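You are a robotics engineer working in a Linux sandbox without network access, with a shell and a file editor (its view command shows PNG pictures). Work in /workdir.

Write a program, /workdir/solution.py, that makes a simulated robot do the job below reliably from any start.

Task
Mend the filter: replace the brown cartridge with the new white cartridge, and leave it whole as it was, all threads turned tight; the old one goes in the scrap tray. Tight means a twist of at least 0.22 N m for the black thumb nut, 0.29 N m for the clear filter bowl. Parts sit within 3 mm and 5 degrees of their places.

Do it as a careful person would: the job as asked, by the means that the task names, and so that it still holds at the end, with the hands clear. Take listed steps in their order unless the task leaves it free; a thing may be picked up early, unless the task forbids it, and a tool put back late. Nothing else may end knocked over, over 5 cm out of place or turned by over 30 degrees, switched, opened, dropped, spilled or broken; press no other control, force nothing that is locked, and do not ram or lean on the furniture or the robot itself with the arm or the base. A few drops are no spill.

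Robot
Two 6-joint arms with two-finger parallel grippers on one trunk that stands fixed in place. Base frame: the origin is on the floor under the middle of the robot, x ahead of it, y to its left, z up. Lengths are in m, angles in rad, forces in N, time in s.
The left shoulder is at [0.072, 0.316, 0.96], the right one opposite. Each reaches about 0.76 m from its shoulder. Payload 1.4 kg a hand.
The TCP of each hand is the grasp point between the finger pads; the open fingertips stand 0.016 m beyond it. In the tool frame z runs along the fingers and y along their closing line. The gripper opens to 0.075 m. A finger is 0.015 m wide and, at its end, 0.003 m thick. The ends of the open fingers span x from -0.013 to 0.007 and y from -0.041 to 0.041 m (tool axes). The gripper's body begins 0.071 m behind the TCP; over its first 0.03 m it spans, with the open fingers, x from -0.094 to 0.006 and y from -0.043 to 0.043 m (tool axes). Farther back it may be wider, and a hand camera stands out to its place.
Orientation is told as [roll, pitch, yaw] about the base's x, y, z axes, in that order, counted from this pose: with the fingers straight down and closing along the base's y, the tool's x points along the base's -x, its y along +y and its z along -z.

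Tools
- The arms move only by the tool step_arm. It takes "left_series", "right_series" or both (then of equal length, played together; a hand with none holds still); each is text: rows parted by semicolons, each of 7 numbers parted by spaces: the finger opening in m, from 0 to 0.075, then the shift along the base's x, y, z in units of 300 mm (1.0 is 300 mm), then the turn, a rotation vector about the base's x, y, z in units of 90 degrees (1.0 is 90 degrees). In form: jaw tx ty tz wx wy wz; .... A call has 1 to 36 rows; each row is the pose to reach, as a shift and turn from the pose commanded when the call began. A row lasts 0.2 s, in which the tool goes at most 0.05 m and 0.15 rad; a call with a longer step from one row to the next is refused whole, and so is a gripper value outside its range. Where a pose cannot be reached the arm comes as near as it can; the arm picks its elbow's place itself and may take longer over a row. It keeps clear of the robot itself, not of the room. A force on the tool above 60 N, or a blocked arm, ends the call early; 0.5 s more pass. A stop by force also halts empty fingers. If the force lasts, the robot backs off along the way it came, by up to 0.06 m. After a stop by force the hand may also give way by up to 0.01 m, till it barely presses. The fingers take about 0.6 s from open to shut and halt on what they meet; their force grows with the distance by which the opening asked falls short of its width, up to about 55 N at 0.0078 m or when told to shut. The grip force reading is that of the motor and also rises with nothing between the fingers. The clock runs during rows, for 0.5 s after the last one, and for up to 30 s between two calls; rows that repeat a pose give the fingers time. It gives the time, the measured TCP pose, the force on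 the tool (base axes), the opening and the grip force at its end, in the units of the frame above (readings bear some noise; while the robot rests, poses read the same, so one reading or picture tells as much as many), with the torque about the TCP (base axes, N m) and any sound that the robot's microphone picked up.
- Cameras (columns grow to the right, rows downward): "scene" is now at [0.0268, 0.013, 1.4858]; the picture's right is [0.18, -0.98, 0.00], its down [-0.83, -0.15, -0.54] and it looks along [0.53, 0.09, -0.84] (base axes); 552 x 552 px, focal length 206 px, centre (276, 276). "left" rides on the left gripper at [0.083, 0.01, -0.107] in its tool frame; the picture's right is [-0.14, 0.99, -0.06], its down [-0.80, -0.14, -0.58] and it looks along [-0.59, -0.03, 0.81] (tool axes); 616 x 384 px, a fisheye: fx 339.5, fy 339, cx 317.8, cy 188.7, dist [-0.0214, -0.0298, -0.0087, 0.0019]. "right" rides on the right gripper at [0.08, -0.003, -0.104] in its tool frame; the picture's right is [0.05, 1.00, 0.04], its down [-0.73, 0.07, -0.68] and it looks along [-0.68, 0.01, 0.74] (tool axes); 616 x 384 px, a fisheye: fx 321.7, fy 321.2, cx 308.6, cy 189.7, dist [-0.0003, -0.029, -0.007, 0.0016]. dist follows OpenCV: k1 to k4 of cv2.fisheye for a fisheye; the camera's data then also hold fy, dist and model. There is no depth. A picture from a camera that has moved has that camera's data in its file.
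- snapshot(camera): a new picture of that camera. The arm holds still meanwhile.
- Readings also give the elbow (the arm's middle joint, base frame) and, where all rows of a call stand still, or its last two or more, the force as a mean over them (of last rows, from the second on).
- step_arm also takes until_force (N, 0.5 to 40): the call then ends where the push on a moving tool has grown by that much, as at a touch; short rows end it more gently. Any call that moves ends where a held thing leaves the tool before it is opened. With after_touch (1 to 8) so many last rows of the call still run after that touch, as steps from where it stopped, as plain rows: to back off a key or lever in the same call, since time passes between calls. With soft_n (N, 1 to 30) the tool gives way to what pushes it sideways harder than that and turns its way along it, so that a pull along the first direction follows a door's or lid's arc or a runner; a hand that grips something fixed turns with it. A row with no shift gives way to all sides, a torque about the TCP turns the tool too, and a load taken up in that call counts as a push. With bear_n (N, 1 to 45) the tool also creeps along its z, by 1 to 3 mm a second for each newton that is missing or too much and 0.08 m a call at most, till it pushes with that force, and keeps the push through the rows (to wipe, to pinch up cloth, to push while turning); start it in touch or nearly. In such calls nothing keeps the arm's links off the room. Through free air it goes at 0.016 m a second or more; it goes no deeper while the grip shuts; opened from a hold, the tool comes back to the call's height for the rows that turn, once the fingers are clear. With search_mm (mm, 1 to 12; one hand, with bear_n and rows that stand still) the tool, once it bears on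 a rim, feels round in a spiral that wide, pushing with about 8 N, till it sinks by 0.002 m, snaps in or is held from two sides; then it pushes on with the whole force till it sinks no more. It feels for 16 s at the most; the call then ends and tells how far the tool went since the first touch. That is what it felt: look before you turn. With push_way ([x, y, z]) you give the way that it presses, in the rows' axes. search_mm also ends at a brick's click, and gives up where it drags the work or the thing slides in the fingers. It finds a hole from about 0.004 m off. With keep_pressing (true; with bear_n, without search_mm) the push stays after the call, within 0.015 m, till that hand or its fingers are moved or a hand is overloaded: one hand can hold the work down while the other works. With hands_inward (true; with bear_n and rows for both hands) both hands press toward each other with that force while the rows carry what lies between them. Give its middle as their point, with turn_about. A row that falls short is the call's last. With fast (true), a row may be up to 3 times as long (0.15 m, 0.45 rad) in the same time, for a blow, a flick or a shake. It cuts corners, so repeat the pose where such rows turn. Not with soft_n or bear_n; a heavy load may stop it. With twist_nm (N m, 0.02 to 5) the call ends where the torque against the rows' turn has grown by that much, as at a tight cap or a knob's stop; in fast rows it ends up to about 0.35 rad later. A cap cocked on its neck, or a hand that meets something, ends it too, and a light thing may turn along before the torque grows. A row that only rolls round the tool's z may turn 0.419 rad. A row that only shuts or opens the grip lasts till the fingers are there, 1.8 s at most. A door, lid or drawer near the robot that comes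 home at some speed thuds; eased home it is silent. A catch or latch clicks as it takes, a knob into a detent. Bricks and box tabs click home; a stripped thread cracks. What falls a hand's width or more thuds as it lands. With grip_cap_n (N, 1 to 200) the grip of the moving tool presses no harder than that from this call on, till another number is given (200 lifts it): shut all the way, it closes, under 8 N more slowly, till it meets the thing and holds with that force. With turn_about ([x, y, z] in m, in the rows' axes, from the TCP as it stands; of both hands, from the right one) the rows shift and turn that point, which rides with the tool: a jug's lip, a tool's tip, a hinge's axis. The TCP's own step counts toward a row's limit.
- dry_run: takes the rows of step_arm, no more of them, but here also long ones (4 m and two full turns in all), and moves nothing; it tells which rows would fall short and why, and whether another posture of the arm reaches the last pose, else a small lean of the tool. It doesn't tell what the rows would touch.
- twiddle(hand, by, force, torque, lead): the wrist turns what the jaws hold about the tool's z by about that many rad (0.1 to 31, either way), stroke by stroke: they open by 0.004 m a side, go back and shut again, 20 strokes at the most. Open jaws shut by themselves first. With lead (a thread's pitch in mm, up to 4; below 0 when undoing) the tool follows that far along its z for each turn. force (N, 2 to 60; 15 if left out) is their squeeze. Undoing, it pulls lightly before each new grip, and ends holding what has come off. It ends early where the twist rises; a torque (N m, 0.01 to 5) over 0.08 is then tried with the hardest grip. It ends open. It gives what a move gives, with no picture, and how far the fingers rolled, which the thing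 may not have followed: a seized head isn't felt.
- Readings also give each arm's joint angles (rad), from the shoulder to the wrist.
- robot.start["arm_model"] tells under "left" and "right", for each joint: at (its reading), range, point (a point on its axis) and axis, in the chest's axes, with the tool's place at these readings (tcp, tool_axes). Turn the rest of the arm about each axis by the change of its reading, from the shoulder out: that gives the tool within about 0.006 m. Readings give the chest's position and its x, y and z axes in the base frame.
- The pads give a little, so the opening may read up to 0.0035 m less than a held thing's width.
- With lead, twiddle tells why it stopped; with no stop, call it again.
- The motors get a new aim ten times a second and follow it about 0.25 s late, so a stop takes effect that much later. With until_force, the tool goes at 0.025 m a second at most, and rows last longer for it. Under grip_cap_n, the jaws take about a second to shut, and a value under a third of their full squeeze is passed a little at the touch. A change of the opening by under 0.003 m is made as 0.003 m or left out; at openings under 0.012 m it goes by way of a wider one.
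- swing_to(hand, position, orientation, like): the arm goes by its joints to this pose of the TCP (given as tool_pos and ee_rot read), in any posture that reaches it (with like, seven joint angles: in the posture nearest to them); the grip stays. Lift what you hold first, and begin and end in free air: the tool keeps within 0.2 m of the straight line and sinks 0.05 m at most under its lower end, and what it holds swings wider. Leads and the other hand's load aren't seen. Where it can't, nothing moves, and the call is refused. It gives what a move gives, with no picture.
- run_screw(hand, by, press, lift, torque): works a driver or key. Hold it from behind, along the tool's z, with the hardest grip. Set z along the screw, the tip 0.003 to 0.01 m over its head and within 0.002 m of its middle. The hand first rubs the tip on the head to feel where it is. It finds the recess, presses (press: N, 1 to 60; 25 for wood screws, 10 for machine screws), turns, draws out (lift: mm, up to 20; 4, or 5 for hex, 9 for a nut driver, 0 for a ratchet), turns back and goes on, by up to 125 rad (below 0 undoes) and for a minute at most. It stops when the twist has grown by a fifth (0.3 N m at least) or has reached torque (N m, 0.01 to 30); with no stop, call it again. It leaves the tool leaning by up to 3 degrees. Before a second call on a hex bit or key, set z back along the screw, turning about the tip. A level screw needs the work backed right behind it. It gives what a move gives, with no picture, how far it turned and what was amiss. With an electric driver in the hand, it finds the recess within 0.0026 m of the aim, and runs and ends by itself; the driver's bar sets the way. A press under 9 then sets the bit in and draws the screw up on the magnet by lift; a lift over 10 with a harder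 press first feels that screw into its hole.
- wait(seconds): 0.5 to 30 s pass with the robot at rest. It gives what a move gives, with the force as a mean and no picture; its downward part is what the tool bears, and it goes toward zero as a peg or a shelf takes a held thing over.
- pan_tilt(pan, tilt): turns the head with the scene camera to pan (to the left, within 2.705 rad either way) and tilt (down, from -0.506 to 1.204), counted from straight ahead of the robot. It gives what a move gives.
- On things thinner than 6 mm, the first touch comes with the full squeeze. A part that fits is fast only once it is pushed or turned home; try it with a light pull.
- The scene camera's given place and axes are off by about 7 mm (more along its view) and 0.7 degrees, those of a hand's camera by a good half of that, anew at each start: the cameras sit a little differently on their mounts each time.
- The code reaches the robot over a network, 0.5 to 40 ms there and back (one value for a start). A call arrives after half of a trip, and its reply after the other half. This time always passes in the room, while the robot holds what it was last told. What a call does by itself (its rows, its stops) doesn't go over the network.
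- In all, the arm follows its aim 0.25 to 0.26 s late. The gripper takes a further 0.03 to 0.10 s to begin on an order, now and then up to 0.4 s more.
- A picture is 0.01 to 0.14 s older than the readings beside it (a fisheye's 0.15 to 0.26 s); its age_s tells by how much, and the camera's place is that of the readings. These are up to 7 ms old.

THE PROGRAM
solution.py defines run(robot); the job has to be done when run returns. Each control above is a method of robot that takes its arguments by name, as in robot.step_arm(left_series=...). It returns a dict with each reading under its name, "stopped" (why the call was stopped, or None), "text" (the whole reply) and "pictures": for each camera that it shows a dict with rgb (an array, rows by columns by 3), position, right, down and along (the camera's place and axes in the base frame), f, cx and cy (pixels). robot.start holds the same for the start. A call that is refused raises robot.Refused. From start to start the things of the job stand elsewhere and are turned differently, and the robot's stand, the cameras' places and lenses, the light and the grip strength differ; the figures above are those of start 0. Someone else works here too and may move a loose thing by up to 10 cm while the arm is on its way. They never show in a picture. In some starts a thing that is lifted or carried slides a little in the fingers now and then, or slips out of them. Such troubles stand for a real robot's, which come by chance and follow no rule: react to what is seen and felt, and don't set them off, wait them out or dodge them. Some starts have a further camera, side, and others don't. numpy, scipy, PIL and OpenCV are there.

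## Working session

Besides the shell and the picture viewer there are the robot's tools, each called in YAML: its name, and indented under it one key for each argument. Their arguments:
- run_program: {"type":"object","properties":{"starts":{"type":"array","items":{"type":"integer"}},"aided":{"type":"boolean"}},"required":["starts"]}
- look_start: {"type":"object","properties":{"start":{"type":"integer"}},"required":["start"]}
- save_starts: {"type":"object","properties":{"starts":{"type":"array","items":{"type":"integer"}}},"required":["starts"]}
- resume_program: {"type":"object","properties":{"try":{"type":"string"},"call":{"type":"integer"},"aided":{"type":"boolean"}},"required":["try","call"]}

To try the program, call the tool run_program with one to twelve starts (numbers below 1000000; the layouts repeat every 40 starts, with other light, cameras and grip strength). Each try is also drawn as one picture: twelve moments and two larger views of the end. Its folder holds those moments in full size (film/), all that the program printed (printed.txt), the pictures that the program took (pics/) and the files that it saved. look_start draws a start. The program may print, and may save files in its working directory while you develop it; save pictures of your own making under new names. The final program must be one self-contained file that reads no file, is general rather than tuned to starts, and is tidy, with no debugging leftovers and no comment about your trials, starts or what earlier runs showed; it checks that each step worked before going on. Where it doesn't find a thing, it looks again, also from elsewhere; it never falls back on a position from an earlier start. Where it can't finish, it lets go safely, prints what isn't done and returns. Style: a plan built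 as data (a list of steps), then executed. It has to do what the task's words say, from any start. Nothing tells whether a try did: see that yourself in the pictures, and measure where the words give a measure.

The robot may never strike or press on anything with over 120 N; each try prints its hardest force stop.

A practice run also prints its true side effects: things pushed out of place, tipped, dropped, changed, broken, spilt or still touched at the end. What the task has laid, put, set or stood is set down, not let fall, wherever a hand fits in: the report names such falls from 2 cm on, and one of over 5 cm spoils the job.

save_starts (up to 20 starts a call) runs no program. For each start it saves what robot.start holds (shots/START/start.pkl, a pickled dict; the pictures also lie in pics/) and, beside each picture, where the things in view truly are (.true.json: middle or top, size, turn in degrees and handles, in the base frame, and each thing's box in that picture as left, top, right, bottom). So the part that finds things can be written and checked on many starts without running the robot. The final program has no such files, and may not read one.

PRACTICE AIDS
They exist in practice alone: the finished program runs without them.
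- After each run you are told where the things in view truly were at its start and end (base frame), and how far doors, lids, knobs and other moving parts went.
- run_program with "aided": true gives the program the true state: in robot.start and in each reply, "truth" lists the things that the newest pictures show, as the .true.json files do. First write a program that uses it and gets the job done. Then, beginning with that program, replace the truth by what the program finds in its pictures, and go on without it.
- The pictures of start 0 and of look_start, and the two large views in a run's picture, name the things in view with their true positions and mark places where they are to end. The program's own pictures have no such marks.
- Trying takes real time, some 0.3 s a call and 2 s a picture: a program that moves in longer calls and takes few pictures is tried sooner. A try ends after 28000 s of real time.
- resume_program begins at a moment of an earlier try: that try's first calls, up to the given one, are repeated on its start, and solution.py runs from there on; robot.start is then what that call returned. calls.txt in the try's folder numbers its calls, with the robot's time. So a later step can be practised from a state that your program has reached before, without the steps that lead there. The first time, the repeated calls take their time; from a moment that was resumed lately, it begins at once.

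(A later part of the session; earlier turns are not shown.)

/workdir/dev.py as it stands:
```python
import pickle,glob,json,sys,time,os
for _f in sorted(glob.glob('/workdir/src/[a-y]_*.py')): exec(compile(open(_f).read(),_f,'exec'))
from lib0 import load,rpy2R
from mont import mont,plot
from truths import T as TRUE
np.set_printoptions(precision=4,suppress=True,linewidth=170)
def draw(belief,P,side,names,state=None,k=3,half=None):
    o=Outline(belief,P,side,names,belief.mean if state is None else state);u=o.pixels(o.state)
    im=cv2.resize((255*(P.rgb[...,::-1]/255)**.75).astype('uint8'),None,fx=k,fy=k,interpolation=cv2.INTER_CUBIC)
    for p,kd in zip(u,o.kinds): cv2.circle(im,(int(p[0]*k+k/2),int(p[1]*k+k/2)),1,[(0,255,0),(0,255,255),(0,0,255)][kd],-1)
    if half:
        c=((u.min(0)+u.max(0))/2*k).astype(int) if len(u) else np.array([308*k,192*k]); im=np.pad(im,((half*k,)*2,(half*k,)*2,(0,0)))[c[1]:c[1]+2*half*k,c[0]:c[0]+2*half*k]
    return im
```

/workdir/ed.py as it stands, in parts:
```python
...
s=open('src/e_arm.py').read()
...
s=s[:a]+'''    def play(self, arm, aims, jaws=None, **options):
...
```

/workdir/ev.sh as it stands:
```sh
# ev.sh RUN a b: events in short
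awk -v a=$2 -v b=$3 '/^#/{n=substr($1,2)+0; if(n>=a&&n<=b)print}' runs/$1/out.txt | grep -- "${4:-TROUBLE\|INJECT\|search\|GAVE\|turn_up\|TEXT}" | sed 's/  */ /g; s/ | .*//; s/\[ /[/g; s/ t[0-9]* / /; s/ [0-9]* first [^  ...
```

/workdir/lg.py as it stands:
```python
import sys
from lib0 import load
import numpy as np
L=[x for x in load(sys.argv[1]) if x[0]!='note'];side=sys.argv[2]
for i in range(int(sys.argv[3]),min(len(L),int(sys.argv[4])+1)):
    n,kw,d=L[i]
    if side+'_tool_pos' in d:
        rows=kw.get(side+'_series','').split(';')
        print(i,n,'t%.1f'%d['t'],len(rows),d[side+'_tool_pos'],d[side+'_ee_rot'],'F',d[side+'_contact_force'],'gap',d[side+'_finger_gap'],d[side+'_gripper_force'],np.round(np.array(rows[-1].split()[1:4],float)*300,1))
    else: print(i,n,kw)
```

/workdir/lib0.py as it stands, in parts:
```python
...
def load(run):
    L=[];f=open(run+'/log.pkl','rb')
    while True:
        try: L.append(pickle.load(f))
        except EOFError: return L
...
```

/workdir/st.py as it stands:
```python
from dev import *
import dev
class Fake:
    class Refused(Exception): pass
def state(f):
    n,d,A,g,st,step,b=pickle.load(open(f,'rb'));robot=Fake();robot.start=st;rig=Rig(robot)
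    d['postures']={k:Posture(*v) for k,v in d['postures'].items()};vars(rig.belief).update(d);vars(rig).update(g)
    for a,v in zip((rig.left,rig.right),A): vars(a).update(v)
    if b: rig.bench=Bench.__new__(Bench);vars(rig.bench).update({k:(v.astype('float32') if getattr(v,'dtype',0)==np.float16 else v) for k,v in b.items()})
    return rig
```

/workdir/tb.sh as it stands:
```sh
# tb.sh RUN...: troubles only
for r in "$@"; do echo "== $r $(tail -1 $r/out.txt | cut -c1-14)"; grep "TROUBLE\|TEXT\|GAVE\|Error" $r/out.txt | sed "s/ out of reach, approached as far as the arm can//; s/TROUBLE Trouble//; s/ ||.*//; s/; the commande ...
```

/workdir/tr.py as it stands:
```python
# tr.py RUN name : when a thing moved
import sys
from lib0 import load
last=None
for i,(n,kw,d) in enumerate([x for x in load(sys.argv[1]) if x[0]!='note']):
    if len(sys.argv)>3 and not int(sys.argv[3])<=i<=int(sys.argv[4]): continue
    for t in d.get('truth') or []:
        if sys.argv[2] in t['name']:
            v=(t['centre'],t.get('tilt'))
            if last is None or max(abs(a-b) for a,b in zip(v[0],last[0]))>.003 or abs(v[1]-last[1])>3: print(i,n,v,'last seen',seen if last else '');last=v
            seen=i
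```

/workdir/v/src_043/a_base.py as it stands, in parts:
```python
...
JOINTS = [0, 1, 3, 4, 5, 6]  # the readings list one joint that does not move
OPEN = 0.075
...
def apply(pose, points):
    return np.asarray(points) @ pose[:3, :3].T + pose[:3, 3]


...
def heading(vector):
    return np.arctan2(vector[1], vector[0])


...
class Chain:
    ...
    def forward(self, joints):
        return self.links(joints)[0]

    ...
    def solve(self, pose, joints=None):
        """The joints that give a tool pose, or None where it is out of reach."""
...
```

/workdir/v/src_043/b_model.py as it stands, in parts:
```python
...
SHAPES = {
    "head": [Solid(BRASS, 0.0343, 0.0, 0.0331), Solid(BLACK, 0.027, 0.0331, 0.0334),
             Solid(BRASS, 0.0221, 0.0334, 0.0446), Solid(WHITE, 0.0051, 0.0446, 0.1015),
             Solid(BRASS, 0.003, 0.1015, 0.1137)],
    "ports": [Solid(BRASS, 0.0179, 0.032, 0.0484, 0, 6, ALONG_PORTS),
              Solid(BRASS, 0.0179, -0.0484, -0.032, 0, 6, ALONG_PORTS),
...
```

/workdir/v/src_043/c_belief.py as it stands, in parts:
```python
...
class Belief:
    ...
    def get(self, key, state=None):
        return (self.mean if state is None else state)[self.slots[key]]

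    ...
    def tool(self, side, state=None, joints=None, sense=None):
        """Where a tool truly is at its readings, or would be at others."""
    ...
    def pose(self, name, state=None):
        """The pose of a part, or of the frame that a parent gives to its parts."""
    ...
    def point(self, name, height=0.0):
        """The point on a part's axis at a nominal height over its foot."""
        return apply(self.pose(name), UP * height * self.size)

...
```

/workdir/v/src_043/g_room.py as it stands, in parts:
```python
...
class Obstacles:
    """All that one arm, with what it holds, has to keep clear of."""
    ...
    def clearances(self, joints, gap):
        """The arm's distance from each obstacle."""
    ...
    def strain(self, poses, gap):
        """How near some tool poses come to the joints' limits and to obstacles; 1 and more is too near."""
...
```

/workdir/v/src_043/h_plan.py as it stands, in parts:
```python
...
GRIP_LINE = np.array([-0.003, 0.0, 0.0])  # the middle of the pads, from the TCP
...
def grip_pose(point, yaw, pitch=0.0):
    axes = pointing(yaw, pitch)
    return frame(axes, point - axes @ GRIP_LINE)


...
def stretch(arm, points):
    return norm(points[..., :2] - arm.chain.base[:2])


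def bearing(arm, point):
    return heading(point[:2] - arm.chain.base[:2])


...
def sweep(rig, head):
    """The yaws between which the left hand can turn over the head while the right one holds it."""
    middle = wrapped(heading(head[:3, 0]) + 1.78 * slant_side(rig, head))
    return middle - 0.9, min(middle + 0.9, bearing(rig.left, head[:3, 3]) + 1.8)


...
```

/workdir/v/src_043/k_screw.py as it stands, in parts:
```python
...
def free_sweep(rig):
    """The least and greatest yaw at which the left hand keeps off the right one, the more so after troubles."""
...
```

run_program:
  starts: [115,75,121,43,49,55,56,59,65,119]
  aided: true

```text
start 115: the program ran to its end; ended at 1049 s after 475 calls; force stops 0; side effects: none; picture: runs/046_start115/film.png
truly, at the start (base frame, m): brass filter head middle [0.393, 0.321, 0.791], turned -77.0 degrees; white cartridge middle [0.514, -0.208, 0.772], turned 140.0 degrees; black thumb nut middle [0.393, 0.321, 0.842], turned -77.0 degrees; clear filter bowl middle [0.393, 0.321, 0.816], turned 8.0 degrees; brown cartridge middle [0.393, 0.321, 0.807], turned -77.0 degrees; scrap tray top [0.443, 0.12, 0.74], turned -88.0 degrees; filter parts tray middle [0.565, -0.134, 0.743], turned -75.0 degrees; scrap tray middle [0.443, 0.12, 0.749], turned -88.0 degrees
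truly, at the end (base frame, m): brass filter head middle [0.395, 0.319, 0.791], turned -77.0 degrees; white cartridge middle [0.395, 0.32, 0.807], turned 74.0 degrees; black thumb nut middle [0.395, 0.319, 0.842], turned -30.0 degrees; clear filter bowl middle [0.395, 0.319, 0.816], turned -47.0 degrees; brown cartridge middle [0.443, 0.113, 0.768], turned -8.0 degrees; scrap tray top [0.443, 0.12, 0.74], turned -88.0 degrees

start 75: the program ran to its end; ended at 961 s after 395 calls; force stops 0; side effects: none; picture: runs/046_start75/film.png
truly, at the start (base frame, m): brass filter head middle [0.393, 0.321, 0.791], turned -77.0 degrees; white cartridge middle [0.514, -0.208, 0.772], turned 140.0 degrees; black thumb nut middle [0.393, 0.321, 0.842], turned -77.0 degrees; clear filter bowl middle [0.393, 0.321, 0.816], turned 8.0 degrees; brown cartridge middle [0.393, 0.321, 0.807], turned -77.0 degrees; scrap tray top [0.443, 0.12, 0.74], turned -88.0 degrees; scrap tray middle [0.443, 0.12, 0.749], turned -88.0 degrees; filter parts tray middle [0.565, -0.134, 0.743], turned -75.0 degrees
truly, at the end (base frame, m): brass filter head middle [0.393, 0.32, 0.791], turned -77.0 degrees; white cartridge middle [0.393, 0.321, 0.807], turned 77.0 degrees; black thumb nut middle [0.393, 0.32, 0.842], turned 20.0 degrees; clear filter bowl middle [0.393, 0.32, 0.816], turned -43.0 degrees; brown cartridge middle [0.441, 0.114, 0.768], turned -10.0 degrees; scrap tray top [0.443, 0.12, 0.74], turned -88.0 degrees

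start 121: the program ran to its end; ended at 479 s after 238 calls; force stops 0; side effects: filter nut was turned back after it was tightened; picture: runs/046_start121/film.png
truly, at the start (base frame, m): brass filter head middle [0.449, 0.446, 0.791], turned -134.0 degrees; white cartridge middle [0.578, -0.141, 0.772], turned -168.0 degrees; black thumb nut middle [0.449, 0.446, 0.843], turned -134.0 degrees; clear filter bowl middle [0.449, 0.446, 0.818], turned 126.0 degrees; brown cartridge middle [0.449, 0.446, 0.808], turned -134.0 degrees; scrap tray top [0.524, 0.19, 0.739], turned -71.0 degrees; scrap tray middle [0.524, 0.19, 0.747], turned -71.0 degrees
truly, at the end (base frame, m): brass filter head middle [0.46, 0.049, 0.791], turned 144.0 degrees; white cartridge middle [0.578, -0.141, 0.772], turned -168.0 degrees; black thumb nut middle [0.46, 0.049, 0.849], turned 23.0 degrees; clear filter bowl middle [0.536, 0.391, 0.784], turned -13.0 degrees; brown cartridge middle [0.461, 0.049, 0.808], turned 144.0 degrees; scrap tray top [0.524, 0.19, 0.739], turned -71.0 degrees

start 43: the program ran to its end; ended at 968 s after 382 calls; force stops 0; side effects: none; picture: runs/046_start43/film.png
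truly, at the start (base frame, m): brass filter head middle [0.442, 0.244, 0.797], turned -109.0 degrees; white cartridge middle [0.444, -0.353, 0.778], turned -122.0 degrees; black thumb nut middle [0.442, 0.244, 0.849], turned -109.0 degrees; clear filter bowl middle [0.442, 0.244, 0.822], turned -109.0 degrees; brown cartridge middle [0.442, 0.244, 0.813], turned -109.0 degrees; scrap tray top [0.513, -0.007, 0.744], turned -38.0 degrees; scrap tray middle [0.513, -0.007, 0.753], turned -38.0 degrees
truly, at the end (base frame, m): brass filter head middle [0.443, 0.243, 0.797], turned -108.0 degrees; white cartridge middle [0.443, 0.244, 0.813], turned 79.0 degrees; black thumb nut middle [0.443, 0.243, 0.849], turned -73.0 degrees; clear filter bowl middle [0.443, 0.243, 0.822], turned -60.0 degrees; brown cartridge middle [0.509, -0.008, 0.773], turned -45.0 degrees; scrap tray top [0.513, -0.007, 0.744], turned -38.0 degrees

start 49: the program ran to its end; ended at 1057 s after 477 calls; force stops 0; side effects: none; picture: runs/046_start49/film.png
truly, at the start (base frame, m): brass filter head middle [0.519, 0.259, 0.791], turned -62.0 degrees; white cartridge middle [0.401, -0.342, 0.772], turned 128.0 degrees; black thumb nut middle [0.519, 0.259, 0.845], turned -62.0 degrees; clear filter bowl middle [0.519, 0.259, 0.818], turned 34.0 degrees; brown cartridge middle [0.519, 0.259, 0.808], turned -62.0 degrees; scrap tray top [0.423, 0.044, 0.737], turned -121.0 degrees; scrap tray middle [0.423, 0.044, 0.746], turned -121.0 degrees; filter parts tray middle [0.504, -0.24, 0.74], turned -81.0 degrees; filter leaflet middle [0.728, 0.172, 0.87], turned -87.0 degrees
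truly, at the end (base frame, m): brass filter head middle [0.52, 0.258, 0.791], turned -61.0 degrees; white cartridge middle [0.519, 0.258, 0.808], turned 37.0 degrees; black thumb nut middle [0.52, 0.258, 0.845], turned 60.0 degrees; clear filter bowl middle [0.52, 0.258, 0.817], turned 16.0 degrees; brown cartridge middle [0.421, 0.043, 0.767], turned -48.0 degrees; scrap tray top [0.423, 0.044, 0.737], turned -121.0 degrees; grey spacer middle [0.746, -0.314, 1.44], turned -95.0 degrees

start 55: the program ran to its end; ended at 888 s after 384 calls; force stops 0; side effects: none; picture: runs/046_start55/film.png
truly, at the start (base frame, m): brass filter head middle [0.423, 0.315, 0.798], turned -74.0 degrees; white cartridge middle [0.613, -0.159, 0.779], turned -149.0 degrees; black thumb nut middle [0.423, 0.315, 0.85], turned -29.0 degrees; clear filter bowl middle [0.423, 0.315, 0.822], turned -74.0 degrees; brown cartridge middle [0.423, 0.315, 0.814], turned -74.0 degrees; scrap tray top [0.566, 0.138, 0.746], turned 25.0 degrees; filter parts tray middle [0.697, -0.081, 0.749], turned -65.0 degrees; scrap tray middle [0.566, 0.138, 0.754], turned 25.0 degrees
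truly, at the end (base frame, m): brass filter head middle [0.424, 0.316, 0.798], turned -74.0 degrees; white cartridge middle [0.425, 0.316, 0.814], turned -170.0 degrees; black thumb nut middle [0.424, 0.316, 0.849], turned -77.0 degrees; clear filter bowl middle [0.424, 0.316, 0.822], turned 34.0 degrees; brown cartridge middle [0.567, 0.136, 0.774], turned -62.0 degrees; scrap tray top [0.566, 0.138, 0.746], turned 25.0 degrees

start 56: the program ran to its end; ended at 910 s after 384 calls; force stops 0; side effects: none; picture: runs/046_start56/film.png
truly, at the start (base frame, m): brass filter head middle [0.439, 0.227, 0.8], turned -78.0 degrees; white cartridge middle [0.499, -0.213, 0.78], turned 161.0 degrees; black thumb nut middle [0.439, 0.227, 0.854], turned 1.0 degrees; clear filter bowl middle [0.439, 0.227, 0.827], turned 61.0 degrees; brown cartridge middle [0.439, 0.227, 0.816], turned -78.0 degrees; scrap tray top [0.497, 0.072, 0.745], turned -73.0 degrees; scrap tray middle [0.497, 0.072, 0.754], turned -73.0 degrees; filter leaflet middle [0.654, 0.265, 0.873], turned -76.0 degrees; filter parts tray middle [0.579, -0.174, 0.748], turned -87.0 degrees
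truly, at the end (base frame, m): brass filter head middle [0.441, 0.223, 0.8], turned -78.0 degrees; white cartridge middle [0.44, 0.223, 0.816], turned 81.0 degrees; black thumb nut middle [0.441, 0.223, 0.854], turned 9.0 degrees; clear filter bowl middle [0.441, 0.223, 0.826], turned -2.0 degrees; brown cartridge middle [0.496, 0.071, 0.775], turned -93.0 degrees; scrap tray top [0.497, 0.072, 0.745], turned -73.0 degrees; grey spacer middle [0.678, 0.414, 1.449], turned -77.0 degrees

start 59: the program ran to its end; ended at 975 s after 438 calls; force stops 0; side effects: none; picture: runs/046_start59/film.png
truly, at the start (base frame, m): brass filter head middle [0.473, 0.206, 0.795], turned -173.0 degrees; white cartridge middle [0.56, -0.275, 0.775], turned 13.0 degrees; black thumb nut middle [0.473, 0.206, 0.85], turned -2.0 degrees; clear filter bowl middle [0.473, 0.206, 0.823], turned 13.0 degrees; brown cartridge middle [0.473, 0.206, 0.812], turned -173.0 degrees; scrap tray top [0.502, 0.024, 0.741], turned -105.0 degrees; scrap tray middle [0.502, 0.024, 0.749], turned -105.0 degrees
truly, at the end (base frame, m): brass filter head middle [0.469, 0.204, 0.795], turned -174.0 degrees; white cartridge middle [0.469, 0.204, 0.812], turned 106.0 degrees; black thumb nut middle [0.469, 0.204, 0.849], turned -125.0 degrees; clear filter bowl middle [0.469, 0.204, 0.821], turned -100.0 degrees; brown cartridge middle [0.499, 0.023, 0.771], turned 137.0 degrees; scrap tray top [0.502, 0.024, 0.741], turned -105.0 degrees

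start 65: the program ran to its end; ended at 879 s after 378 calls; force stops 0; side effects: none; picture: runs/046_start65/film.png
truly, at the start (base frame, m): brass filter head middle [0.358, 0.136, 0.805], turned -34.0 degrees; white cartridge middle [0.325, -0.351, 0.785], turned -74.0 degrees; black thumb nut middle [0.358, 0.136, 0.858], turned -34.0 degrees; clear filter bowl middle [0.358, 0.136, 0.831], turned 48.0 degrees; brown cartridge middle [0.358, 0.136, 0.821], turned -34.0 degrees; scrap tray top [0.349, -0.063, 0.751], turned -102.0 degrees; scrap tray middle [0.349, -0.063, 0.759], turned -102.0 degrees; filter leaflet middle [0.602, 0.101, 0.879], turned -101.0 degrees; filter parts tray middle [0.4, -0.322, 0.754], turned -100.0 degrees
truly, at the end (base frame, m): brass filter head middle [0.362, 0.134, 0.805], turned -33.0 degrees; white cartridge middle [0.362, 0.133, 0.821], turned -54.0 degrees; black thumb nut middle [0.362, 0.134, 0.858], turned 32.0 degrees; clear filter bowl middle [0.362, 0.134, 0.831], turned 44.0 degrees; brown cartridge middle [0.347, -0.064, 0.78], turned -65.0 degrees; grey spacer middle [0.596, -0.431, 1.454], turned -102.0 degrees; short yellow arm middle [0.569, -0.556, 1.469], turned -102.0 degrees; right sock tree tray middle [0.662, -0.527, 1.44], turned -102.0 degrees

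start 119: the program ran to its end; ended at 853 s after 383 calls; force stops 0; side effects: none; picture: runs/046_start119/film.png
truly, at the start (base frame, m): brass filter head middle [0.474, 0.297, 0.798], turned -37.0 degrees; white cartridge middle [0.599, -0.196, 0.779], turned -111.0 degrees; black thumb nut middle [0.474, 0.297, 0.851], turned -34.0 degrees; clear filter bowl middle [0.474, 0.297, 0.824], turned 88.0 degrees; brown cartridge middle [0.474, 0.297, 0.814], turned -37.0 degrees; scrap tray top [0.432, 0.101, 0.746], turned -60.0 degrees; scrap tray middle [0.432, 0.101, 0.754], turned -60.0 degrees; filter leaflet middle [0.672, 0.337, 0.867], turned -76.0 degrees
truly, at the end (base frame, m): brass filter head middle [0.472, 0.296, 0.798], turned -37.0 degrees; white cartridge middle [0.471, 0.296, 0.814], turned -31.0 degrees; black thumb nut middle [0.472, 0.296, 0.85], turned 98.0 degrees; clear filter bowl middle [0.472, 0.296, 0.823], turned 0.0 degrees; brown cartridge middle [0.431, 0.101, 0.774], turned -89.0 degrees; scrap tray top [0.432, 0.101, 0.746], turned -60.0 degrees
```

```bash
cd /workdir; cp -r src v/src_046; ./tb.sh runs/046* | grep -v "from this posture" | cut -c1-200
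```

```text
== runs/046_start115 real time 1961
#106 t222   TEXT None ['the left forearm leant on something, up to 5 N']
#314 t638 ('the thumb nut has not caught its thread') start_thread<screw_on
== runs/046_start119 real time 1560
#83 t191 ('the bowl is not where it should be') check<check_grip<set_down<shift_part<take_off
== runs/046_start121 real time 791.
#109 t216 ("something is in the left hand's way") reach<straddle<unscrew<take_off
#206 t433 ('the thumb nut is not between the fingers') stroke<<lambda><unscrew<take_off
#215 t443 ('the right arm finds no free way') route<park<recover<take_off
#236 t470 GAVE UP
== runs/046_start43 real time 1752
== runs/046_start49 real time 1944
#312 t651 ('the thumb nut has not caught its thread') start_thread<screw_on
== runs/046_start55 real time 1713
== runs/046_start56 real time 1613
#284 t682 ('the bowl has moved') seen_grip<straddle<take<take_for_fitting<start_thread<screw_on
== runs/046_start59 real time 1886
== runs/046_start65 real time 1551
#353 t835 ('the filter has slid down through the fingers') check_grip<set_down<shift_part<move_filter<return_filter
== runs/046_start75 real time 1777
```

```bash
cd /workdir && ./ev.sh 046_start121 100 240 "" 160 | grep -v "from this posture" | head -20; python lg.py runs/046_start121 left 100 126 | cut -c1-140;  python lg.py runs/046_start121 left 192 212 | cut -c1-140; python tr.py runs/046_start121 nut 100 236 | cut -c1-70 | awk 'NR%4==0' | tr '\n' ';'
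```

```text
#109 ("something is in the left hand's way") reach<straddle<unscrew<take_off
#206 ('the thumb nut is not between the fingers') stroke<unscrew<take_off
#215 ('the right arm finds no free way') route<park<recover<take_off
#222 ('the right arm finds no free way') route<park<recover<take_off
#229 ('the right arm finds no free way') route<park<recover<take_off
#236 ('the right arm finds no free way') route<park<recover<take_off
#236 GAVE UP
100 step_arm t205.8 17 [0.4556, 0.0219, 0.9104] [-0.079, -0.108, -0.056] F [0.3, -0.8, -0.3] gap 0.0717 0.1 [ -87.5 -362.    31.6]
101 snapshot {'camera': 'left'}
102 step_arm t207.5 4 [0.4663, 0.0209, 0.9154] [-0.099, -0.143, -0.049] F [-11.2, 5.4, -2.5] gap 0.0437 0.1 [17.9 -2.2 -2.3]
103 snapshot {'camera': 'left'}
104 step_arm t209.7 7 [0.4667, 0.0204, 0.8643] [-0.066, -0.085, -0.052] F [-10.5, 5.2, -1.1] gap 0.0437 0.1 [ -1.7  -2.2 -48.6]
105 snapshot {'camera': 'left'}
106 step_arm t211.2 4 [0.4688, 0.0195, 0.8679] [-0.068, -0.089, -0.051] F [-11.1, 6.4, -0.3] gap 0.0437 0.0 [-3.2  4.7  0.5]
107 step_arm t212.6 4 [0.4659, 0.0214, 0.8576] [-0.056, -0.066, -0.052] F [-3.7, 1.0, 2.2] gap 0.0437 0.2 [ -5.    0.9 -11.5]
108 step_arm t214.2 4 [0.4655, 0.022, 0.8586] [-0.058, -0.066, -0.052] F [12.6, -8.5, 0.5] gap 0.0437 0.2 [ 4.9 -3.  27.2]
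109 step_arm t215.5 4 [0.4741, 0.0167, 0.8788] [-0.084, -0.115, -0.05] F [-6.0, 3.7, -3.6] gap 0.0437 0.1 [ 5.1 -3.1 11.5]
110 wait t217.0 1 [0.474, 0.0167, 0.8788] [-0.084, -0.115, -0.05] F [-6.3, 2.9, -2.0] gap 0.0437 0.1 []
111 step_arm t217.7 1 [0.4743, 0.0166, 0.8787] [-0.084, -0.115, -0.05] F [1.9, -2.2, 0.2] gap 0.0437 0.2 [ 1.1 -0.8 -2.3]
112 step_arm t218.6 1 [0.4743, 0.0166, 0.8788] [-0.084, -0.117, -0.05] F [4.0, -3.2, 0.4] gap 0.0558 0.1 [0. 0. 0.]
113 step_arm t220.6 7 [0.4704, 0.0186, 0.9316] [-0.126, -0.181, -0.042] F [11.0, -7.4, 2.9] gap 0.0558 0.1 [-3.6  0.1 60.1]
114 step_arm t221.3 1 [0.4704, 0.0185, 0.9316] [-0.126, -0.181, -0.042] F [10.8, -6.6, 3.1] gap 0.0558 0.2 []
115 step_arm t222.3 1 [0.4704, 0.0185, 0.9316] [-0.126, -0.181, -0.042] F [10.9, -7.9, 2.5] gap 0.0558 0.0 []
116 step_arm t224.2 1 [0.4704, 0.0185, 0.9316] [-0.126, -0.181, -0.042] F [11.3, -7.1, 3.8] gap 0.0558 0.1 []
117 snapshot {'camera': 'right'}
118 step_arm t225.6 1 [0.4704, 0.0185, 0.9316] [-0.126, -0.181, -0.042] F [11.0, -8.2, 3.3] gap 0.0558 0.1 []
119 step_arm t229.0 14 [0.3119, 0.2998, 1.306] [-2.732, -1.558, 2.728] F [-1.8, -1.5, 3.3] gap 0.0558 0.1 [-158.1  286.2  362.2]
120 step_arm t230.3 1 [0.311, 0.3005, 1.3076] [3.025, -1.55, -3.026] F [-0.8, -2.4, 4.0] gap 0.0558 0.0 []
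121 snapshot {'camera': 'right'}
122 step_arm t232.4 1 [0.311, 0.3006, 1.3076] [3.025, -1.55, -3.026] F [-0.5, -2.7, 4.5] gap 0.0558 0.1 []
123 snapshot {'camera': 'right'}
124 step_arm t234.2 1 [0.311, 0.3006, 1.3076] [3.025, -1.55, -3.026] F [-0.2, -2.7, 3.9] gap 0.0558 0.0 []
125 step_arm t235.5 1 [0.311, 0.3006, 1.3076] [3.025, -1.55, -3.026] F [-0.7, -2.2, 4.4] gap 0.0558 0.1 []
126 step_arm t237.6 1 [0.311, 0.3006, 1.3076] [3.025, -1.55, -3.024] F [-0.9, -2.4, 4.6] gap 0.0558 0.0 []
192 step_arm t397.8 17 [0.4576, 0.0293, 0.8744] [-0.093, 0.056, 1.253] F [7.9, -5.6, -2.4] gap 0.0245 16.5 [ 0.  -0.   0.3]
193 step_arm t399.1 1 [0.4577, 0.0292, 0.8745] [-0.093, 0.056, 1.258] F [10.4, -6.9, -2.4] gap 0.0243 33.6 [0. 0. 0.]
194 step_arm t400.6 5 [0.4559, 0.0297, 0.8754] [-0.088, 0.056, 1.255] F [-5.7, 1.9, -10.0] gap 0.0243 33.3 [-5.9 -3.7  9.8]
195 step_arm t401.3 1 [0.4568, 0.029, 0.8737] [-0.089, 0.056, 1.255] F [1.0, -1.8, -2.8] gap 0.0243 33.5 [ -3.9   1.6 -25.3]
196 step_arm t407.4 17 [0.4573, 0.0297, 0.8727] [-0.091, 0.054, 1.25] F [9.8, -7.0, -3.2] gap 0.0248 16.1 [10.   2.  15.9]
197 step_arm t413.1 17 [0.4572, 0.0296, 0.8745] [-0.096, 0.056, 1.251] F [10.3, -7.5, -1.3] gap 0.0247 16.7 [ 0.  -0.   0.3]
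198 step_arm t414.3 1 [0.4573, 0.0296, 0.8745] [-0.097, 0.056, 1.255] F [10.5, -7.4, -2.7] gap 0.0247 33.0 [0. 0. 0.]
199 step_arm t416.1 6 [0.4558, 0.0301, 0.8756] [-0.091, 0.052, 1.251] F [-9.5, 3.6, -11.9] gap 0.0247 33.2 [-6.5 -3.4  9.3]
200 step_arm t416.8 1 [0.4562, 0.0285, 0.8741] [-0.092, 0.053, 1.25] F [3.5, -2.6, -2.3] gap 0.0247 32.9 [ -3.7   1.9 -25.4]
201 snapshot {'camera': 'left'}
202 step_arm t423.3 17 [0.4568, 0.0294, 0.8755] [-0.105, 0.059, 1.246] F [8.4, -6.9, -1.4] gap 0.0228 16.9 [ 9.7  2.6 16.3]
203 step_arm t424.5 1 [0.4569, 0.0293, 0.8756] [-0.103, 0.061, 1.253] F [9.6, -7.6, -1.7] gap 0.0228 33.8 [0. 0. 0.]
204 step_arm t426.2 6 [0.4546, 0.0292, 0.876] [-0.098, 0.057, 1.248] F [-8.4, 3.7, -10.6] gap 0.0228 33.0 [-6.2 -4.8 10.2]
205 step_arm t426.9 1 [0.4555, 0.0284, 0.8743] [-0.099, 0.059, 1.248] F [4.2, -3.2, -0.4] gap 0.0228 32.9 [ -4.7   1.4 -26.2]
206 step_arm t432.8 17 [0.4571, 0.0296, 0.8771] [-0.098, 0.061, 1.25] F [10.2, -7.6, -1.5] gap 0.0218 16.6 [11.   3.3 16.4]
207 wait t434.3 1 [0.4571, 0.0296, 0.8771] [-0.098, 0.061, 1.251] F [8.7, -7.1, -2.1] gap 0.0216 16.2 []
208 step_arm t435.0 1 [0.4562, 0.0289, 0.8756] [-0.095, 0.063, 1.25] F [3.0, -3.2, -0.6] gap 0.0214 15.7 [ -8.4  -3.  -15.3]
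209 step_arm t435.9 1 [0.456, 0.0289, 0.8755] [-0.095, 0.063, 1.25] F [-0.3, -0.9, -1.9] gap 0.0355 0.1 [0. 0. 0.]
210 step_arm t437.9 7 [0.4532, 0.0303, 0.9255] [-0.08, 0.06, 1.248] F [-5.0, 1.7, -2.8] gap 0.0355 0.1 [ 0.   0.8 55.1]
211 step_arm t438.6 1 [0.4532, 0.0303, 0.9255] [-0.08, 0.06, 1.248] F [-4.5, 2.6, -4.4] gap 0.0355 0.0 []
212 step_arm t439.5 1 [0.4532, 0.0303, 0.9255] [-0.08, 0.06, 1.248] F [-5.1, 2.4, -3.9] gap 0.0355 0.2 []
187 step_arm ([0.461, 0.049, 0.848], 0) last seen 186;
```

View /workdir/runs/046_start121/film.png

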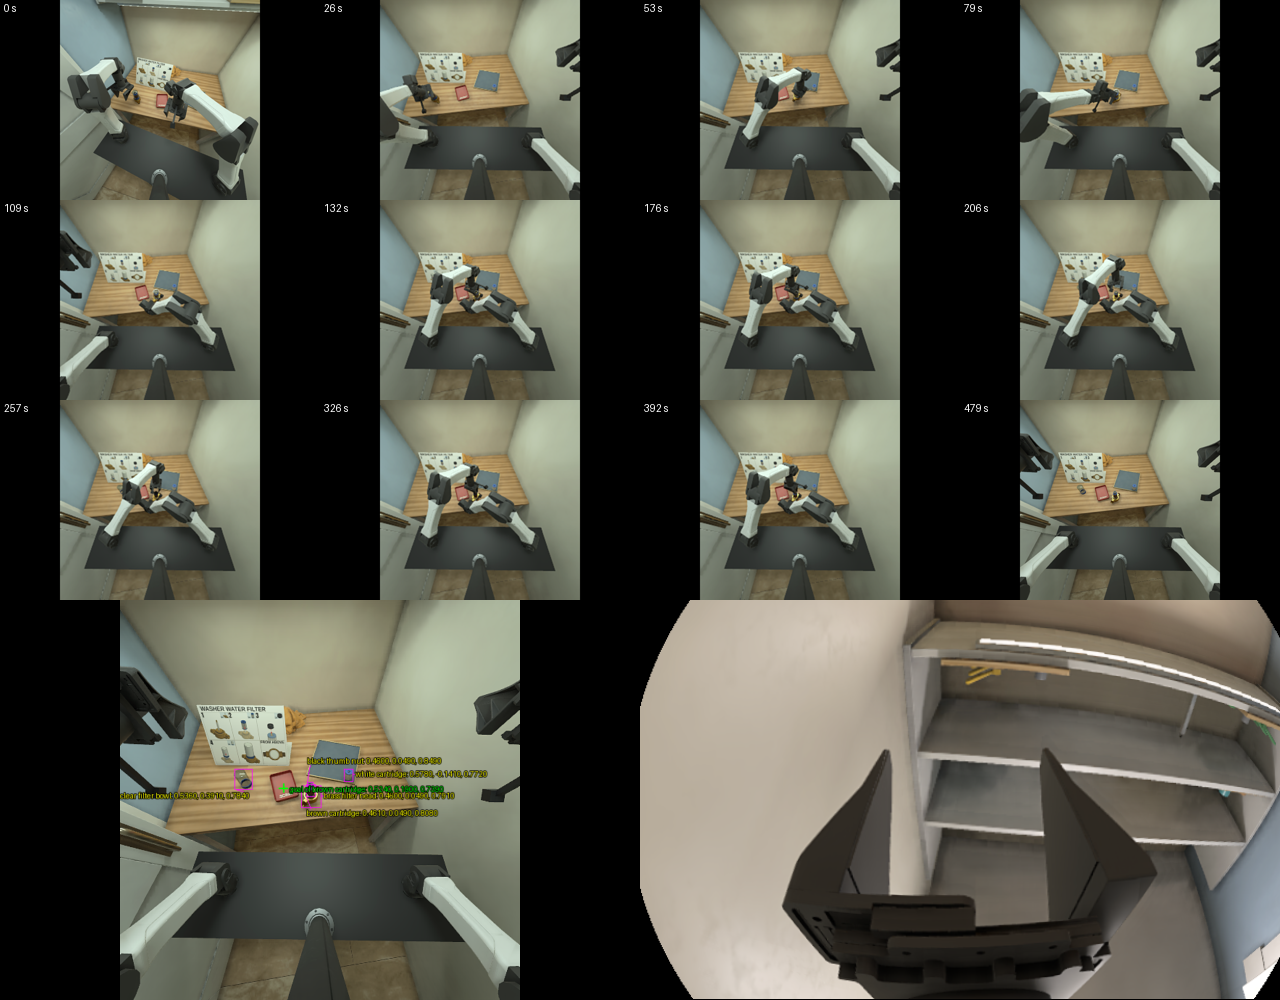

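```bash
cd /workdir && cat > t28.py <<'E'
from st import *
from lib0 import load
L=[x for x in load('runs/046_start121') if x[0]!='note']
rig=state('runs/046_start121/x206.pkl');arm=rig.left;b=rig.belief
print(arm.chain.high,arm.bias,arm.trail)
for k in b.slots:
    if isinstance(k,tuple) and k[0]=='left': print(k,b.get(k))
print('head',b.point('head'),b.size,b.table)
for i in [100,102,104,106,107,108,109]+list(range(140,207)):
    d=L[i][2]
    if 'left_series' in L[i][1]:
        j=np.array(d['left_joint angles'])[JOINTS];t=b.tool('left',None,j)
        if i<150 or i%3==0: print(i,j,np.round(1e3*(apply(t,GRIP_LINE+[0,0,.011])-b.point('head')),1),np.round(t[:2,2],2),d['left_finger_gap'],len(L[i][1]['left_series'].split(';')))
for r in glob.glob('runs/0[34]*_start1/s3.pkl')+glob.glob('runs/04*_start[48]1/s3.pkl')+['runs/046_start121/s3.pkl']:
    g=state(r);print(r,g.station[:2,3],heading(g.station[:3,0]),stretch(g.left,g.station[:3,3]))
L=[x for x in load('runs/046_start115') if x[0]!='note']
rig=state('runs/046_start115/s5.pkl');o=Obstacles(rig,rig.left)
for i in range(98,110):
    d=L[i][2]
    if 'left_series' in L[i][1]: j=np.array(d['left_joint angles'])[JOINTS];print(i,j,o.clearances(j,.05)[4])
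E
python t28.py
```

```text
[3.0194 2.0595 3.0543 1.5359 3.1067 2.0595] [ 0.0001 -0.0073  0.0006  0.009  -0.0011  0.0011] [0.0063 0.0281 0.0225 0.0176 0.0112 0.0125]
('left', 'zero') [-0.0222  0.0231 -0.0341  0.1126  0.0144 -0.0471]
('left', 'sag') [ 0.      0.0003 -0.0022  0.0165  0.0002  0.    ]
('left', 'backlash') [ 0.0016  0.0017  0.0009  0.0025 -0.0002  0.0033]
('left', 'wrist') [ 0.0018  0.0013  0.0028 -0.0006 -0.0035  0.0043]
('left', 'mount') [ 0.0013  0.0025 -0.0028  0.0044  0.0006  0.0016]
('left', 'play') [ 0.     -0.0002 -0.0017 -0.0035 -0.0002 -0.0001]
head [0.4497 0.0575 0.7392] 0.9787507454513785 0.7392224529396823
100 [0.564 1.004 0.6   1.405 1.553 0.504] [ -2.6 -12.6 157.6] [ 0.03 -0.02] 0.0717 17
102 [0.553 1.014 0.562 1.395 1.553 0.499] [  8.2 -12.8 161.3] [ 0.07 -0.04] 0.0437 4
104 [0.553 1.098 0.607 1.33  1.553 0.499] [  8.6 -13.  111.5] [ 0.01 -0.01] 0.0437 7
106 [0.553 1.117 0.557 1.358 1.553 0.499] [ 10.1 -13.9 114.5] [ 0.02 -0.01] 0.0437 4
107 [0.553 1.131 0.569 1.356 1.553 0.499] [  7.  -12.1 105.6] [-0.  0.] 0.0437 4
108 [0.552 1.124 0.579 1.351 1.553 0.499] [  7.2 -11.6 106.4] [-0. -0.] 0.0437 4
109 [0.552 1.124 0.499 1.379 1.553 0.497] [ 15.5 -16.4 124.6] [ 0.04 -0.03] 0.0437 4
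140 [0.55  1.049 0.513 1.424 1.552 0.525] [  8.6 -12.8 157. ] [ 0.05 -0.03] 0.0437 4
142 [0.55  1.117 0.574 1.363 1.552 0.524] [  6.5 -11.5 111.1] [-0. -0.] 0.0437 7
143 [0.548 1.114 0.581 1.356 1.552 0.524] [  7.5 -11.  110.7] [-0. -0.] 0.0437 4
145 [0.548 1.107 0.592 1.347 1.552 0.517] [  8.  -11.  111.2] [ 0. -0.] 0.0437 4
146 [0.548 1.107 0.62  1.33  1.552 0.518] [  6.4 -10.1 104.7] [-0.01  0.  ] 0.0437 4
147 [0.548 1.08  0.611 1.351 1.552 0.518] [  6.   -9.8 119.5] [ 0.01 -0.01] 0.0437 4
148 [0.548 1.086 0.595 1.342 1.552 0.518] [ 10.4 -12.4 120. ] [ 0.02 -0.02] 0.0437 4
149 [0.548 1.089 0.597 1.335 1.552 0.518] [ 11.3 -12.9 117.9] [ 0.02 -0.02] 0.0437 4
150 [0.548 1.089 0.597 1.337 1.552 0.518] [ 10.8 -12.7 118. ] [ 0.02 -0.02] 0.0437 4
153 [0.499 0.787 1.173 1.096 1.546 1.758] [  2.7 -10.9 115.8] [-0.01 -0.  ] 0.0255 6
156 [0.504 0.775 1.211 1.058 1.534 1.763] [  0.5 -14.8 112.2] [-0.01 -0.02] 0.0248 17
159 [0.501 0.771 1.216 1.058 1.538 1.758] [  0.5 -12.5 112.6] [-0.   -0.01] 0.0253 17
162 [0.503 0.757 1.234 1.047 1.532 1.759] [ -1.4 -13.7 114.5] [-0.   -0.02] 0.0248 17
165 [0.506 0.75  1.243 1.049 1.538 1.763] [ -3.6 -12.9 115. ] [-0.   -0.02] 0.0236 6
171 [0.499 0.74  1.258 1.037 1.538 1.754] [ -2.5  -9.9 115.7] [ 0.   -0.02] 0.0248 1
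174 [0.499 0.747 1.246 1.045 1.536 1.754] [ -2.  -10.6 115.7] [ 0.   -0.02] 0.0248 17
177 [0.504 0.742 1.251 1.049 1.531 1.763] [ -5.  -12.5 116.8] [-0.01 -0.02] 0.0236 6
180 [0.497 0.742 1.255 1.04  1.534 1.752] [ -2.5  -9.7 115.7] [ 0.   -0.02] 0.0248 17
183 [0.501 0.737 1.257 1.049 1.534 1.758] [ -5.3 -10.2 117.4] [-0.   -0.02] 0.0241 5
186 [0.497 0.744 1.248 1.049 1.531 1.752] [ -3.1 -10.  116.7] [-0.   -0.02] 0.0247 1
189 [0.494 0.744 1.25  1.047 1.532 1.751] [ -2.4  -8.6 116.2] [-0.   -0.02] 0.0248 17
192 [0.494 0.74  1.246 1.054 1.532 1.752] [ -2.5  -8.5 118.9] [-0.   -0.02] 0.0245 17
195 [0.496 0.742 1.246 1.056 1.532 1.756] [ -3.5  -9.  118. ] [-0.01 -0.02] 0.0243 1
198 [0.494 0.735 1.257 1.044 1.532 1.754] [ -2.6  -8.5 118.4] [ 0.   -0.02] 0.0247 1
204 [0.497 0.724 1.269 1.044 1.531 1.749] [ -5.8  -8.6 120.2] [-0.   -0.02] 0.0228 6
runs/038_start1/s3.pkl [0.428 0.028] -1.0720264163185629 0.4575902315390921
runs/039_start1/s3.pkl [0.428 0.028] -1.0720264163185629 0.4575902315390921
runs/043_start41/s3.pkl [0.404 0.028] -1.2888494267977433 0.4387619514041753
runs/046_start121/s3.pkl [0.44 0.04] 2.5297534851916934 0.46049105311612726
98 [-0.063  0.48   1.742  0.935  1.599  1.651] 0.08372446060180663
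100 [-0.059  0.471  1.735  0.934  1.588  1.656] 0.08386554479598998
101 [-0.058  0.471  1.735  0.934  1.588  1.665] 0.0839863634109497
102 [-0.059  0.463  1.714  0.969  1.59   1.655] 0.08330627441406249
103 [-0.058  0.456  1.693  0.995  1.59   1.655] 0.08303161621093749
104 [-0.059  0.403  1.508  1.244  1.59   1.655] 0.08081718444824218
106 [-0.435  0.805  1.234  1.101  1.597 -0.398] 0.026376924514770507
107 [-0.435  0.852  1.201  1.094  1.595 -0.592] 0.029076180458068847
109 [-0.431  0.859  1.243  1.052  1.588 -0.586] 0.031147561073303222
```

```bash
cd /workdir && cat > t28.py <<'E'
from st import *
from lib0 import load
L=[x for x in load('runs/046_start121') if x[0]!='note']
for f in ('s4','s5','x109','x206'):
    rig=state('runs/046_start121/%s.pkl'%f);arm=rig.left;b=rig.belief
    print(f,b.get('head'),b.get('nut'),arm.joints,arm.pose[:3,3],b.tool('left',None,arm.joints)[:3,3],arm.trail,arm.bias)
    if f=='s5':
        print(sweep(rig,b.pose('head')),free_sweep(rig),bearing(arm,b.point('head')))
        o=Obstacles(rig,arm,[rig.right,*SHAPES])
        for yaw in np.linspace(*free_sweep(rig),5): 
            p=grip_pose(b.point('head',.135),yaw);print(yaw,arm.solve(p),o.strain([p],OPEN))
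print(L[206][2]['left_joint angles'],L[206][2]['left_tool_pos'],arm.chain.forward(np.array(L[206][2]['left_joint angles'])[JOINTS])[:3,3])
E
python t28.py; cat src/c_belief.py | sed -n 1,75p
```

```text
s4 [0.4486 0.0497 0.     0.     0.     2.5351] [-0.     -0.      0.1026  0.      0.      0.    ] [-0.0101 -0.7213  1.6821  0.5886  1.5622  0.0021] [0.3158 0.312  1.2875] [0.3158 0.312  1.2875] [0.0048 0.0236 0.0148 0.0173 0.0113 0.011 ] [-0.0008  0.0009  0.      0.0034  0.001  -0.    ]
s5 [0.4507 0.0479 0.     0.     0.     2.5399] [ 0.     -0.      0.1026  0.      0.      0.    ] [-0.2475  0.9879  0.8191  1.2481  1.5597  0.9006] [0.5161 0.3915 0.8623] [0.5161 0.3915 0.8623] [0.0047 0.024  0.0162 0.0121 0.0112 0.0105] [-0.0008 -0.0072 -0.0044  0.0034 -0.0011 -0.    ]
(np.float64(-0.14009213868574), np.float64(1.2267545560702113)) [-0.0831  1.2268] -0.5732454439297888
-0.0831401930709087 [0.5576 1.051  0.663  1.3375 1.5569 0.5008] 0.41702798045373873
0.24433349421437134 [0.5356 0.9866 0.7842 1.2796 1.5564 0.8062] 0.18781531363634887
0.5718071814996514 [0.5188 0.9126 0.921  1.2126 1.5561 1.1232] 0.025233251774846376
0.8992808687849314 [0.5094 0.8408 1.0514 1.1533 1.5559 1.4413] 0.04154549827829771
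1.2267545560702113 [0.5088 0.7738 1.1701 1.1009 1.5559 1.7682] 0.09740535267492251
x109 [0.4574 0.0444 0.     0.     0.     2.542 ] [ 0.     -0.      0.1026  0.      0.      0.    ] [0.5521 1.1233 0.4986 1.3788 1.5525 0.4977] [0.4616 0.0403 0.8749] [0.4616 0.0403 0.8749] [0.0043 0.028  0.0171 0.0102 0.0112 0.0114] [-0.0032 -0.0071 -0.0068  0.0058 -0.0011 -0.0016]
x206 [0.4497 0.0575 0.     0.     0.     2.5391] [0.4497 0.0575 0.     0.     0.     2.5391] [0.4935 0.7308 1.253  1.051  1.5286 1.7488] [0.4456 0.0464 0.8717] [0.4456 0.0464 0.8717] [0.0063 0.0281 0.0225 0.0176 0.0112 0.0125] [ 0.0001 -0.0073  0.0006  0.009  -0.0011  0.0011]
[0.494, 0.731, 0.0, 1.253, 1.051, 1.529, 1.749] [0.4571, 0.0296, 0.8771] [0.457  0.0293 0.877 ]
# --------------------------------------------------------------------------
# What is known of the arms and the parts: one Kalman filter over all of it
# --------------------------------------------------------------------------

# How a real arm may differ from its readings: a first guess and its spread.
ARM_ERRORS = {
    "zero": (0.0, [0.015, 0.02, 0.025, 0.04, 0.03, 0.04]),
    "sag": (0.0, [1e-6, 0.002, 0.003, 0.02, 0.02, 1e-6]),
    "backlash": ([0.002, 0.0, 0.0, 0.002, 0.002, 0.004], 0.002),
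    "wrist": (0.0, [0.002] * 3 + [0.015] * 3),
    "mount": (0.0, [0.0025, 0.0025, 0.0055, 0.004, 0.004, 0.004]),
    "play": (0.0, [0.0015, 0.0015, 0.002, 0.003, 0.002, 0.003]),
}

UPRIGHT = 0.85  # the least rise of a standing part's axis

Posture = namedtuple("Posture", "joints sense gap")  # sense: the way that each joint last moved


def seat(six):
    """A part's pose from its shift, its lean about x and y, and its yaw."""
    return frame(turn([six[3], six[4], 0]) @ turn(UP * six[5]), six[:3])


def unseat(pose):
    axis = np.cross(UP, pose[:3, 2])
    lean = unit(axis) * np.arctan2(norm(axis), pose[2, 2])
    return np.r_[pose[:3, 3], lean[:2], heading(turn(-lean) @ pose[:3, 0])]


class Belief:
    """Each part hangs on a parent: the table, another part or a hand."""

    def __init__(self, chains):
        self.chains = chains
        self.postures, self.mounts, self.slots = {}, {}, {}
        self.parents = {name: "table" for name in SHAPES if name != "ports"}
        sizes = {"table": 1, "size": 1, "home": 6, **{name: 6 for name in self.parents},
                 **{(side, error): 6 for side in chains for error in ARM_ERRORS}}
        for (key, size), end in zip(sizes.items(), np.cumsum(list(sizes.values()))):
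            self.slots[key] = np.arange(end - size, end)
        self.mean, self.cov = np.zeros(end), np.zeros((end, end))
        self.reset("table", 0.74, 0.01)
        self.reset("size", 1.0, 0.03)
        for side in chains:
            for error, (mean, spread) in ARM_ERRORS.items():
                self.reset((side, error), mean, spread)

    def get(self, key, state=None):
        return (self.mean if state is None else state)[self.slots[key]]

    @property
    def table(self):
        return self.get("table")[0]

    @property
    def size(self):
        return self.get("size")[0]

    def reset(self, key, mean, spread, which=slice(None)):
        slot = self.slots[key][which]
        self.mean[slot] = mean
        self.cov[slot, :] = self.cov[:, slot] = 0
        self.cov[slot, slot] = np.square(spread)

    def loosen(self, key, spread):
        self.cov[self.slots[key], self.slots[key]] += np.square(spread)

    def put(self, name, parent, mean, spread):
        self.parents[name] = parent
        self.reset(name, mean, spread)

    def adopt(self, fit):
        self.mean, self.cov = fit.mean.copy(), fit.cov.copy()
```

```bash
cd /workdir && grep -n "fit\|score" runs/046_start121/out.txt | sed -n 1,3p | cut -c1-200; awk '$1 ~ /^#/ {n=substr($1,2)+0; if (n>=60 && n<=206) print}' runs/046_start121/out.txt | grep -i "head" | grep -v "<" | cut -c1-170 | head -50; ls runs/046_start121/fit0{1[4-9],20}*
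```

```text
#63 t113   look r head 0.57/525  [-0.2 -2.1 0.7] old[-0.0 -0.0] nut[102.6] bowl[35.4] || head [0.46, 0.039, 0.791] y143 t0 | nut [0.46, 0.039, 0.843] y143 t0 | bowl [0.46
#65 t118   look l head 0.26/518 0.58/515  [-10.5 -6.2 -1.9] old[-0.0 -0.0] nut[102.6] bowl[35.4] || head [0.46, 0.039, 0.791] y143 t0 | nut [0.46, 0.039, 0.843] y143 t0 |
#67 t120   look l head 0.56/515  [-3.7 -1.2 -0.2] old[-0.0 -0.0] nut[102.6] bowl[35.4] || head [0.46, 0.039, 0.791] y143 t0 | nut [0.46, 0.039, 0.843] y143 t0 | bowl [0.4
#69 t122   look l head 0.54/625 0.55/624  [0.8 0.2 0.2] old[-0.0 -0.0] nut[102.6] bowl[35.4] || head [0.46, 0.039, 0.791] y143 t0 | nut [0.46, 0.039, 0.843] y143 t0 | bow
#73 t132   look l head 0.60/582  [-0.4 5.5 0.4] old[-0.0 -0.0] nut[102.6] bowl[36.1] || head [0.462, 0.037, 0.792] y143 t0 | nut [0.463, 0.036, 0.843] y143 t0 | bowl [0.4
#81 t158   look l head 0.56/532  [-1.5 2.0 0.1] old[-0.0 -0.0] nut[102.6] bowl[38.6] || head [0.462, 0.038, 0.792] y144 t0 | nut [0.462, 0.038, 0.843] y144 t0 | bowl [0.4
#91 t189   look l bowl 0.57/204  [-5.3 0.3 -3.5] hand [ 7.8 0.3 -72.6 1.3 10.9] head [ 2.4 5.2 126.2 -4.6 7.7] || bowl [0.463, 0.048, 0.905] y-7 t1
#93 t195   look l bowl 0.64/212  [-0.6 -0.2 0.9] hand [ 8.5 0.3 -73.4 4.6 9.8] head [ 72.8 355.1 14.5 7.3 5.5] || bowl [0.536, 0.392, 0.796] y-13 t1
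#101 t206   look l head 0.70/465  [-9.7 -4.2 -1.1] old[-0.0 -0.0] nut[102.6] || head [0.462, 0.039, 0.792] y144 t0 | nut [0.462, 0.039, 0.843] y144 t0
#103 t208   look l head 0.72/433  [ 0.0 -1.0 0.0] old[-0.0 -0.0] nut[102.6] || head [0.462, 0.039, 0.792] y144 t0 | nut [0.462, 0.039, 0.843] y144 t0
#105 t210   look l head 0.74/537  [-1.4 -0.5 -0.6] old[-0.0 -0.0] nut[102.6] || head [0.462, 0.039, 0.792] y144 t0 | nut [0.462, 0.039, 0.843] y144 t0
#117 t224   look r head 0.75/348  [-9.2 -0.8 -4.7] old[-0.0 -0.0] nut[102.6] || head [0.462, 0.039, 0.791] y144 t0 | nut [0.462, 0.039, 0.843] y144 t0
#118 t226   let_go_of_head -> None
#121 t230   look r head 0.75/292  [ 0.2 0.6 -0.1] old[-0.0 -0.0] nut[102.6] || head [0.462, 0.039, 0.791] y144 t0 | nut [0.462, 0.039, 0.843] y144 t0
#123 t232   look r head 0.73/422  [-0.2 -0.4 0.4] old[-0.0 -0.0] nut[102.6] || head [0.462, 0.039, 0.791] y144 t0 | nut [0.462, 0.039, 0.843] y144 t0
#130 t240   look r head 0.68/551  [-0.9 -1.0 0.6] old[-0.0 -0.0] nut[102.6] || head [0.462, 0.039, 0.791] y143 t0 | nut [0.462, 0.039, 0.843] y143 t0
#134 t244   look r head 0.69/496  [-0.7 -1.5 0.1] old[-0.0 -0.0] nut[102.6] || head [0.463, 0.04, 0.792] y141 t0 | nut [0.463, 0.04, 0.843] y142 t0
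#136 t249   look l head 0.70/372  [-9.1 -7.6 0.3] old[-0.0 -0.0] nut[102.6] || head [0.463, 0.04, 0.792] y141 t0 | nut [0.463, 0.04, 0.843] y142 t0
#141 t255   look l head 0.71/455  [-1.2 -0.2 -1.0] old[-0.0 -0.0] nut[102.6] || head [0.463, 0.04, 0.792] y141 t0 | nut [0.463, 0.04, 0.843] y142 t0
#144 t258   look l head 0.73/541  [-2.2 -0.8 -1.1] old[-0.0 -0.0] nut[102.6] || head [0.463, 0.04, 0.792] y141 t0 | nut [0.463, 0.04, 0.843] y142 t0
#155 t276   look l head 0.73/417  [-1.4 6.3 1.2] old[-0.0 -0.0] nut[102.8] || head [0.464, 0.041, 0.792] y142 t0 | nut [0.464, 0.041, 0.844] y-145 t0
#160 t299   look l head 0.75/366  [-1.5 3.2 -0.0] old[-0.0 -0.0] nut[103.8] || head [0.462, 0.043, 0.792] y142 t0 | nut [0.462, 0.043, 0.844] y145 t0
#168 t326   look l head 0.75/325  [-2.0 2.4 0.3] old[-0.0 -0.0] nut[105.1] || head [0.461, 0.046, 0.792] y143 t0 | nut [0.461, 0.046, 0.845] y78 t0
#179 t356   look l head 0.76/307  [-0.8 2.1 0.5] old[-0.0 -0.0] nut[106.3] || head [0.461, 0.047, 0.792] y143 t0 | nut [0.461, 0.047, 0.846] y16 t0
#190 t386   look l head 0.76/338  [-2.0 0.7 0.6] old[-0.0 -0.0] nut[107.4] || head [0.461, 0.048, 0.792] y143 t0 | nut [0.461, 0.048, 0.847] y-55 t0
#201 t417   look l head 0.78/324  [-0.9 1.1 0.0] old[-0.0 -0.0] nut[108.5] || head [0.461, 0.05, 0.793] y143 t0 | nut [0.461, 0.05, 0.849] y-125 t0
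runs/046_start121/fit0141.jpg
runs/046_start121/fit0144.jpg
runs/046_start121/fit0155.jpg
runs/046_start121/fit0160.jpg
runs/046_start121/fit0168.jpg
runs/046_start121/fit0179.jpg
runs/046_start121/fit0190.jpg
runs/046_start121/fit0201.jpg
```

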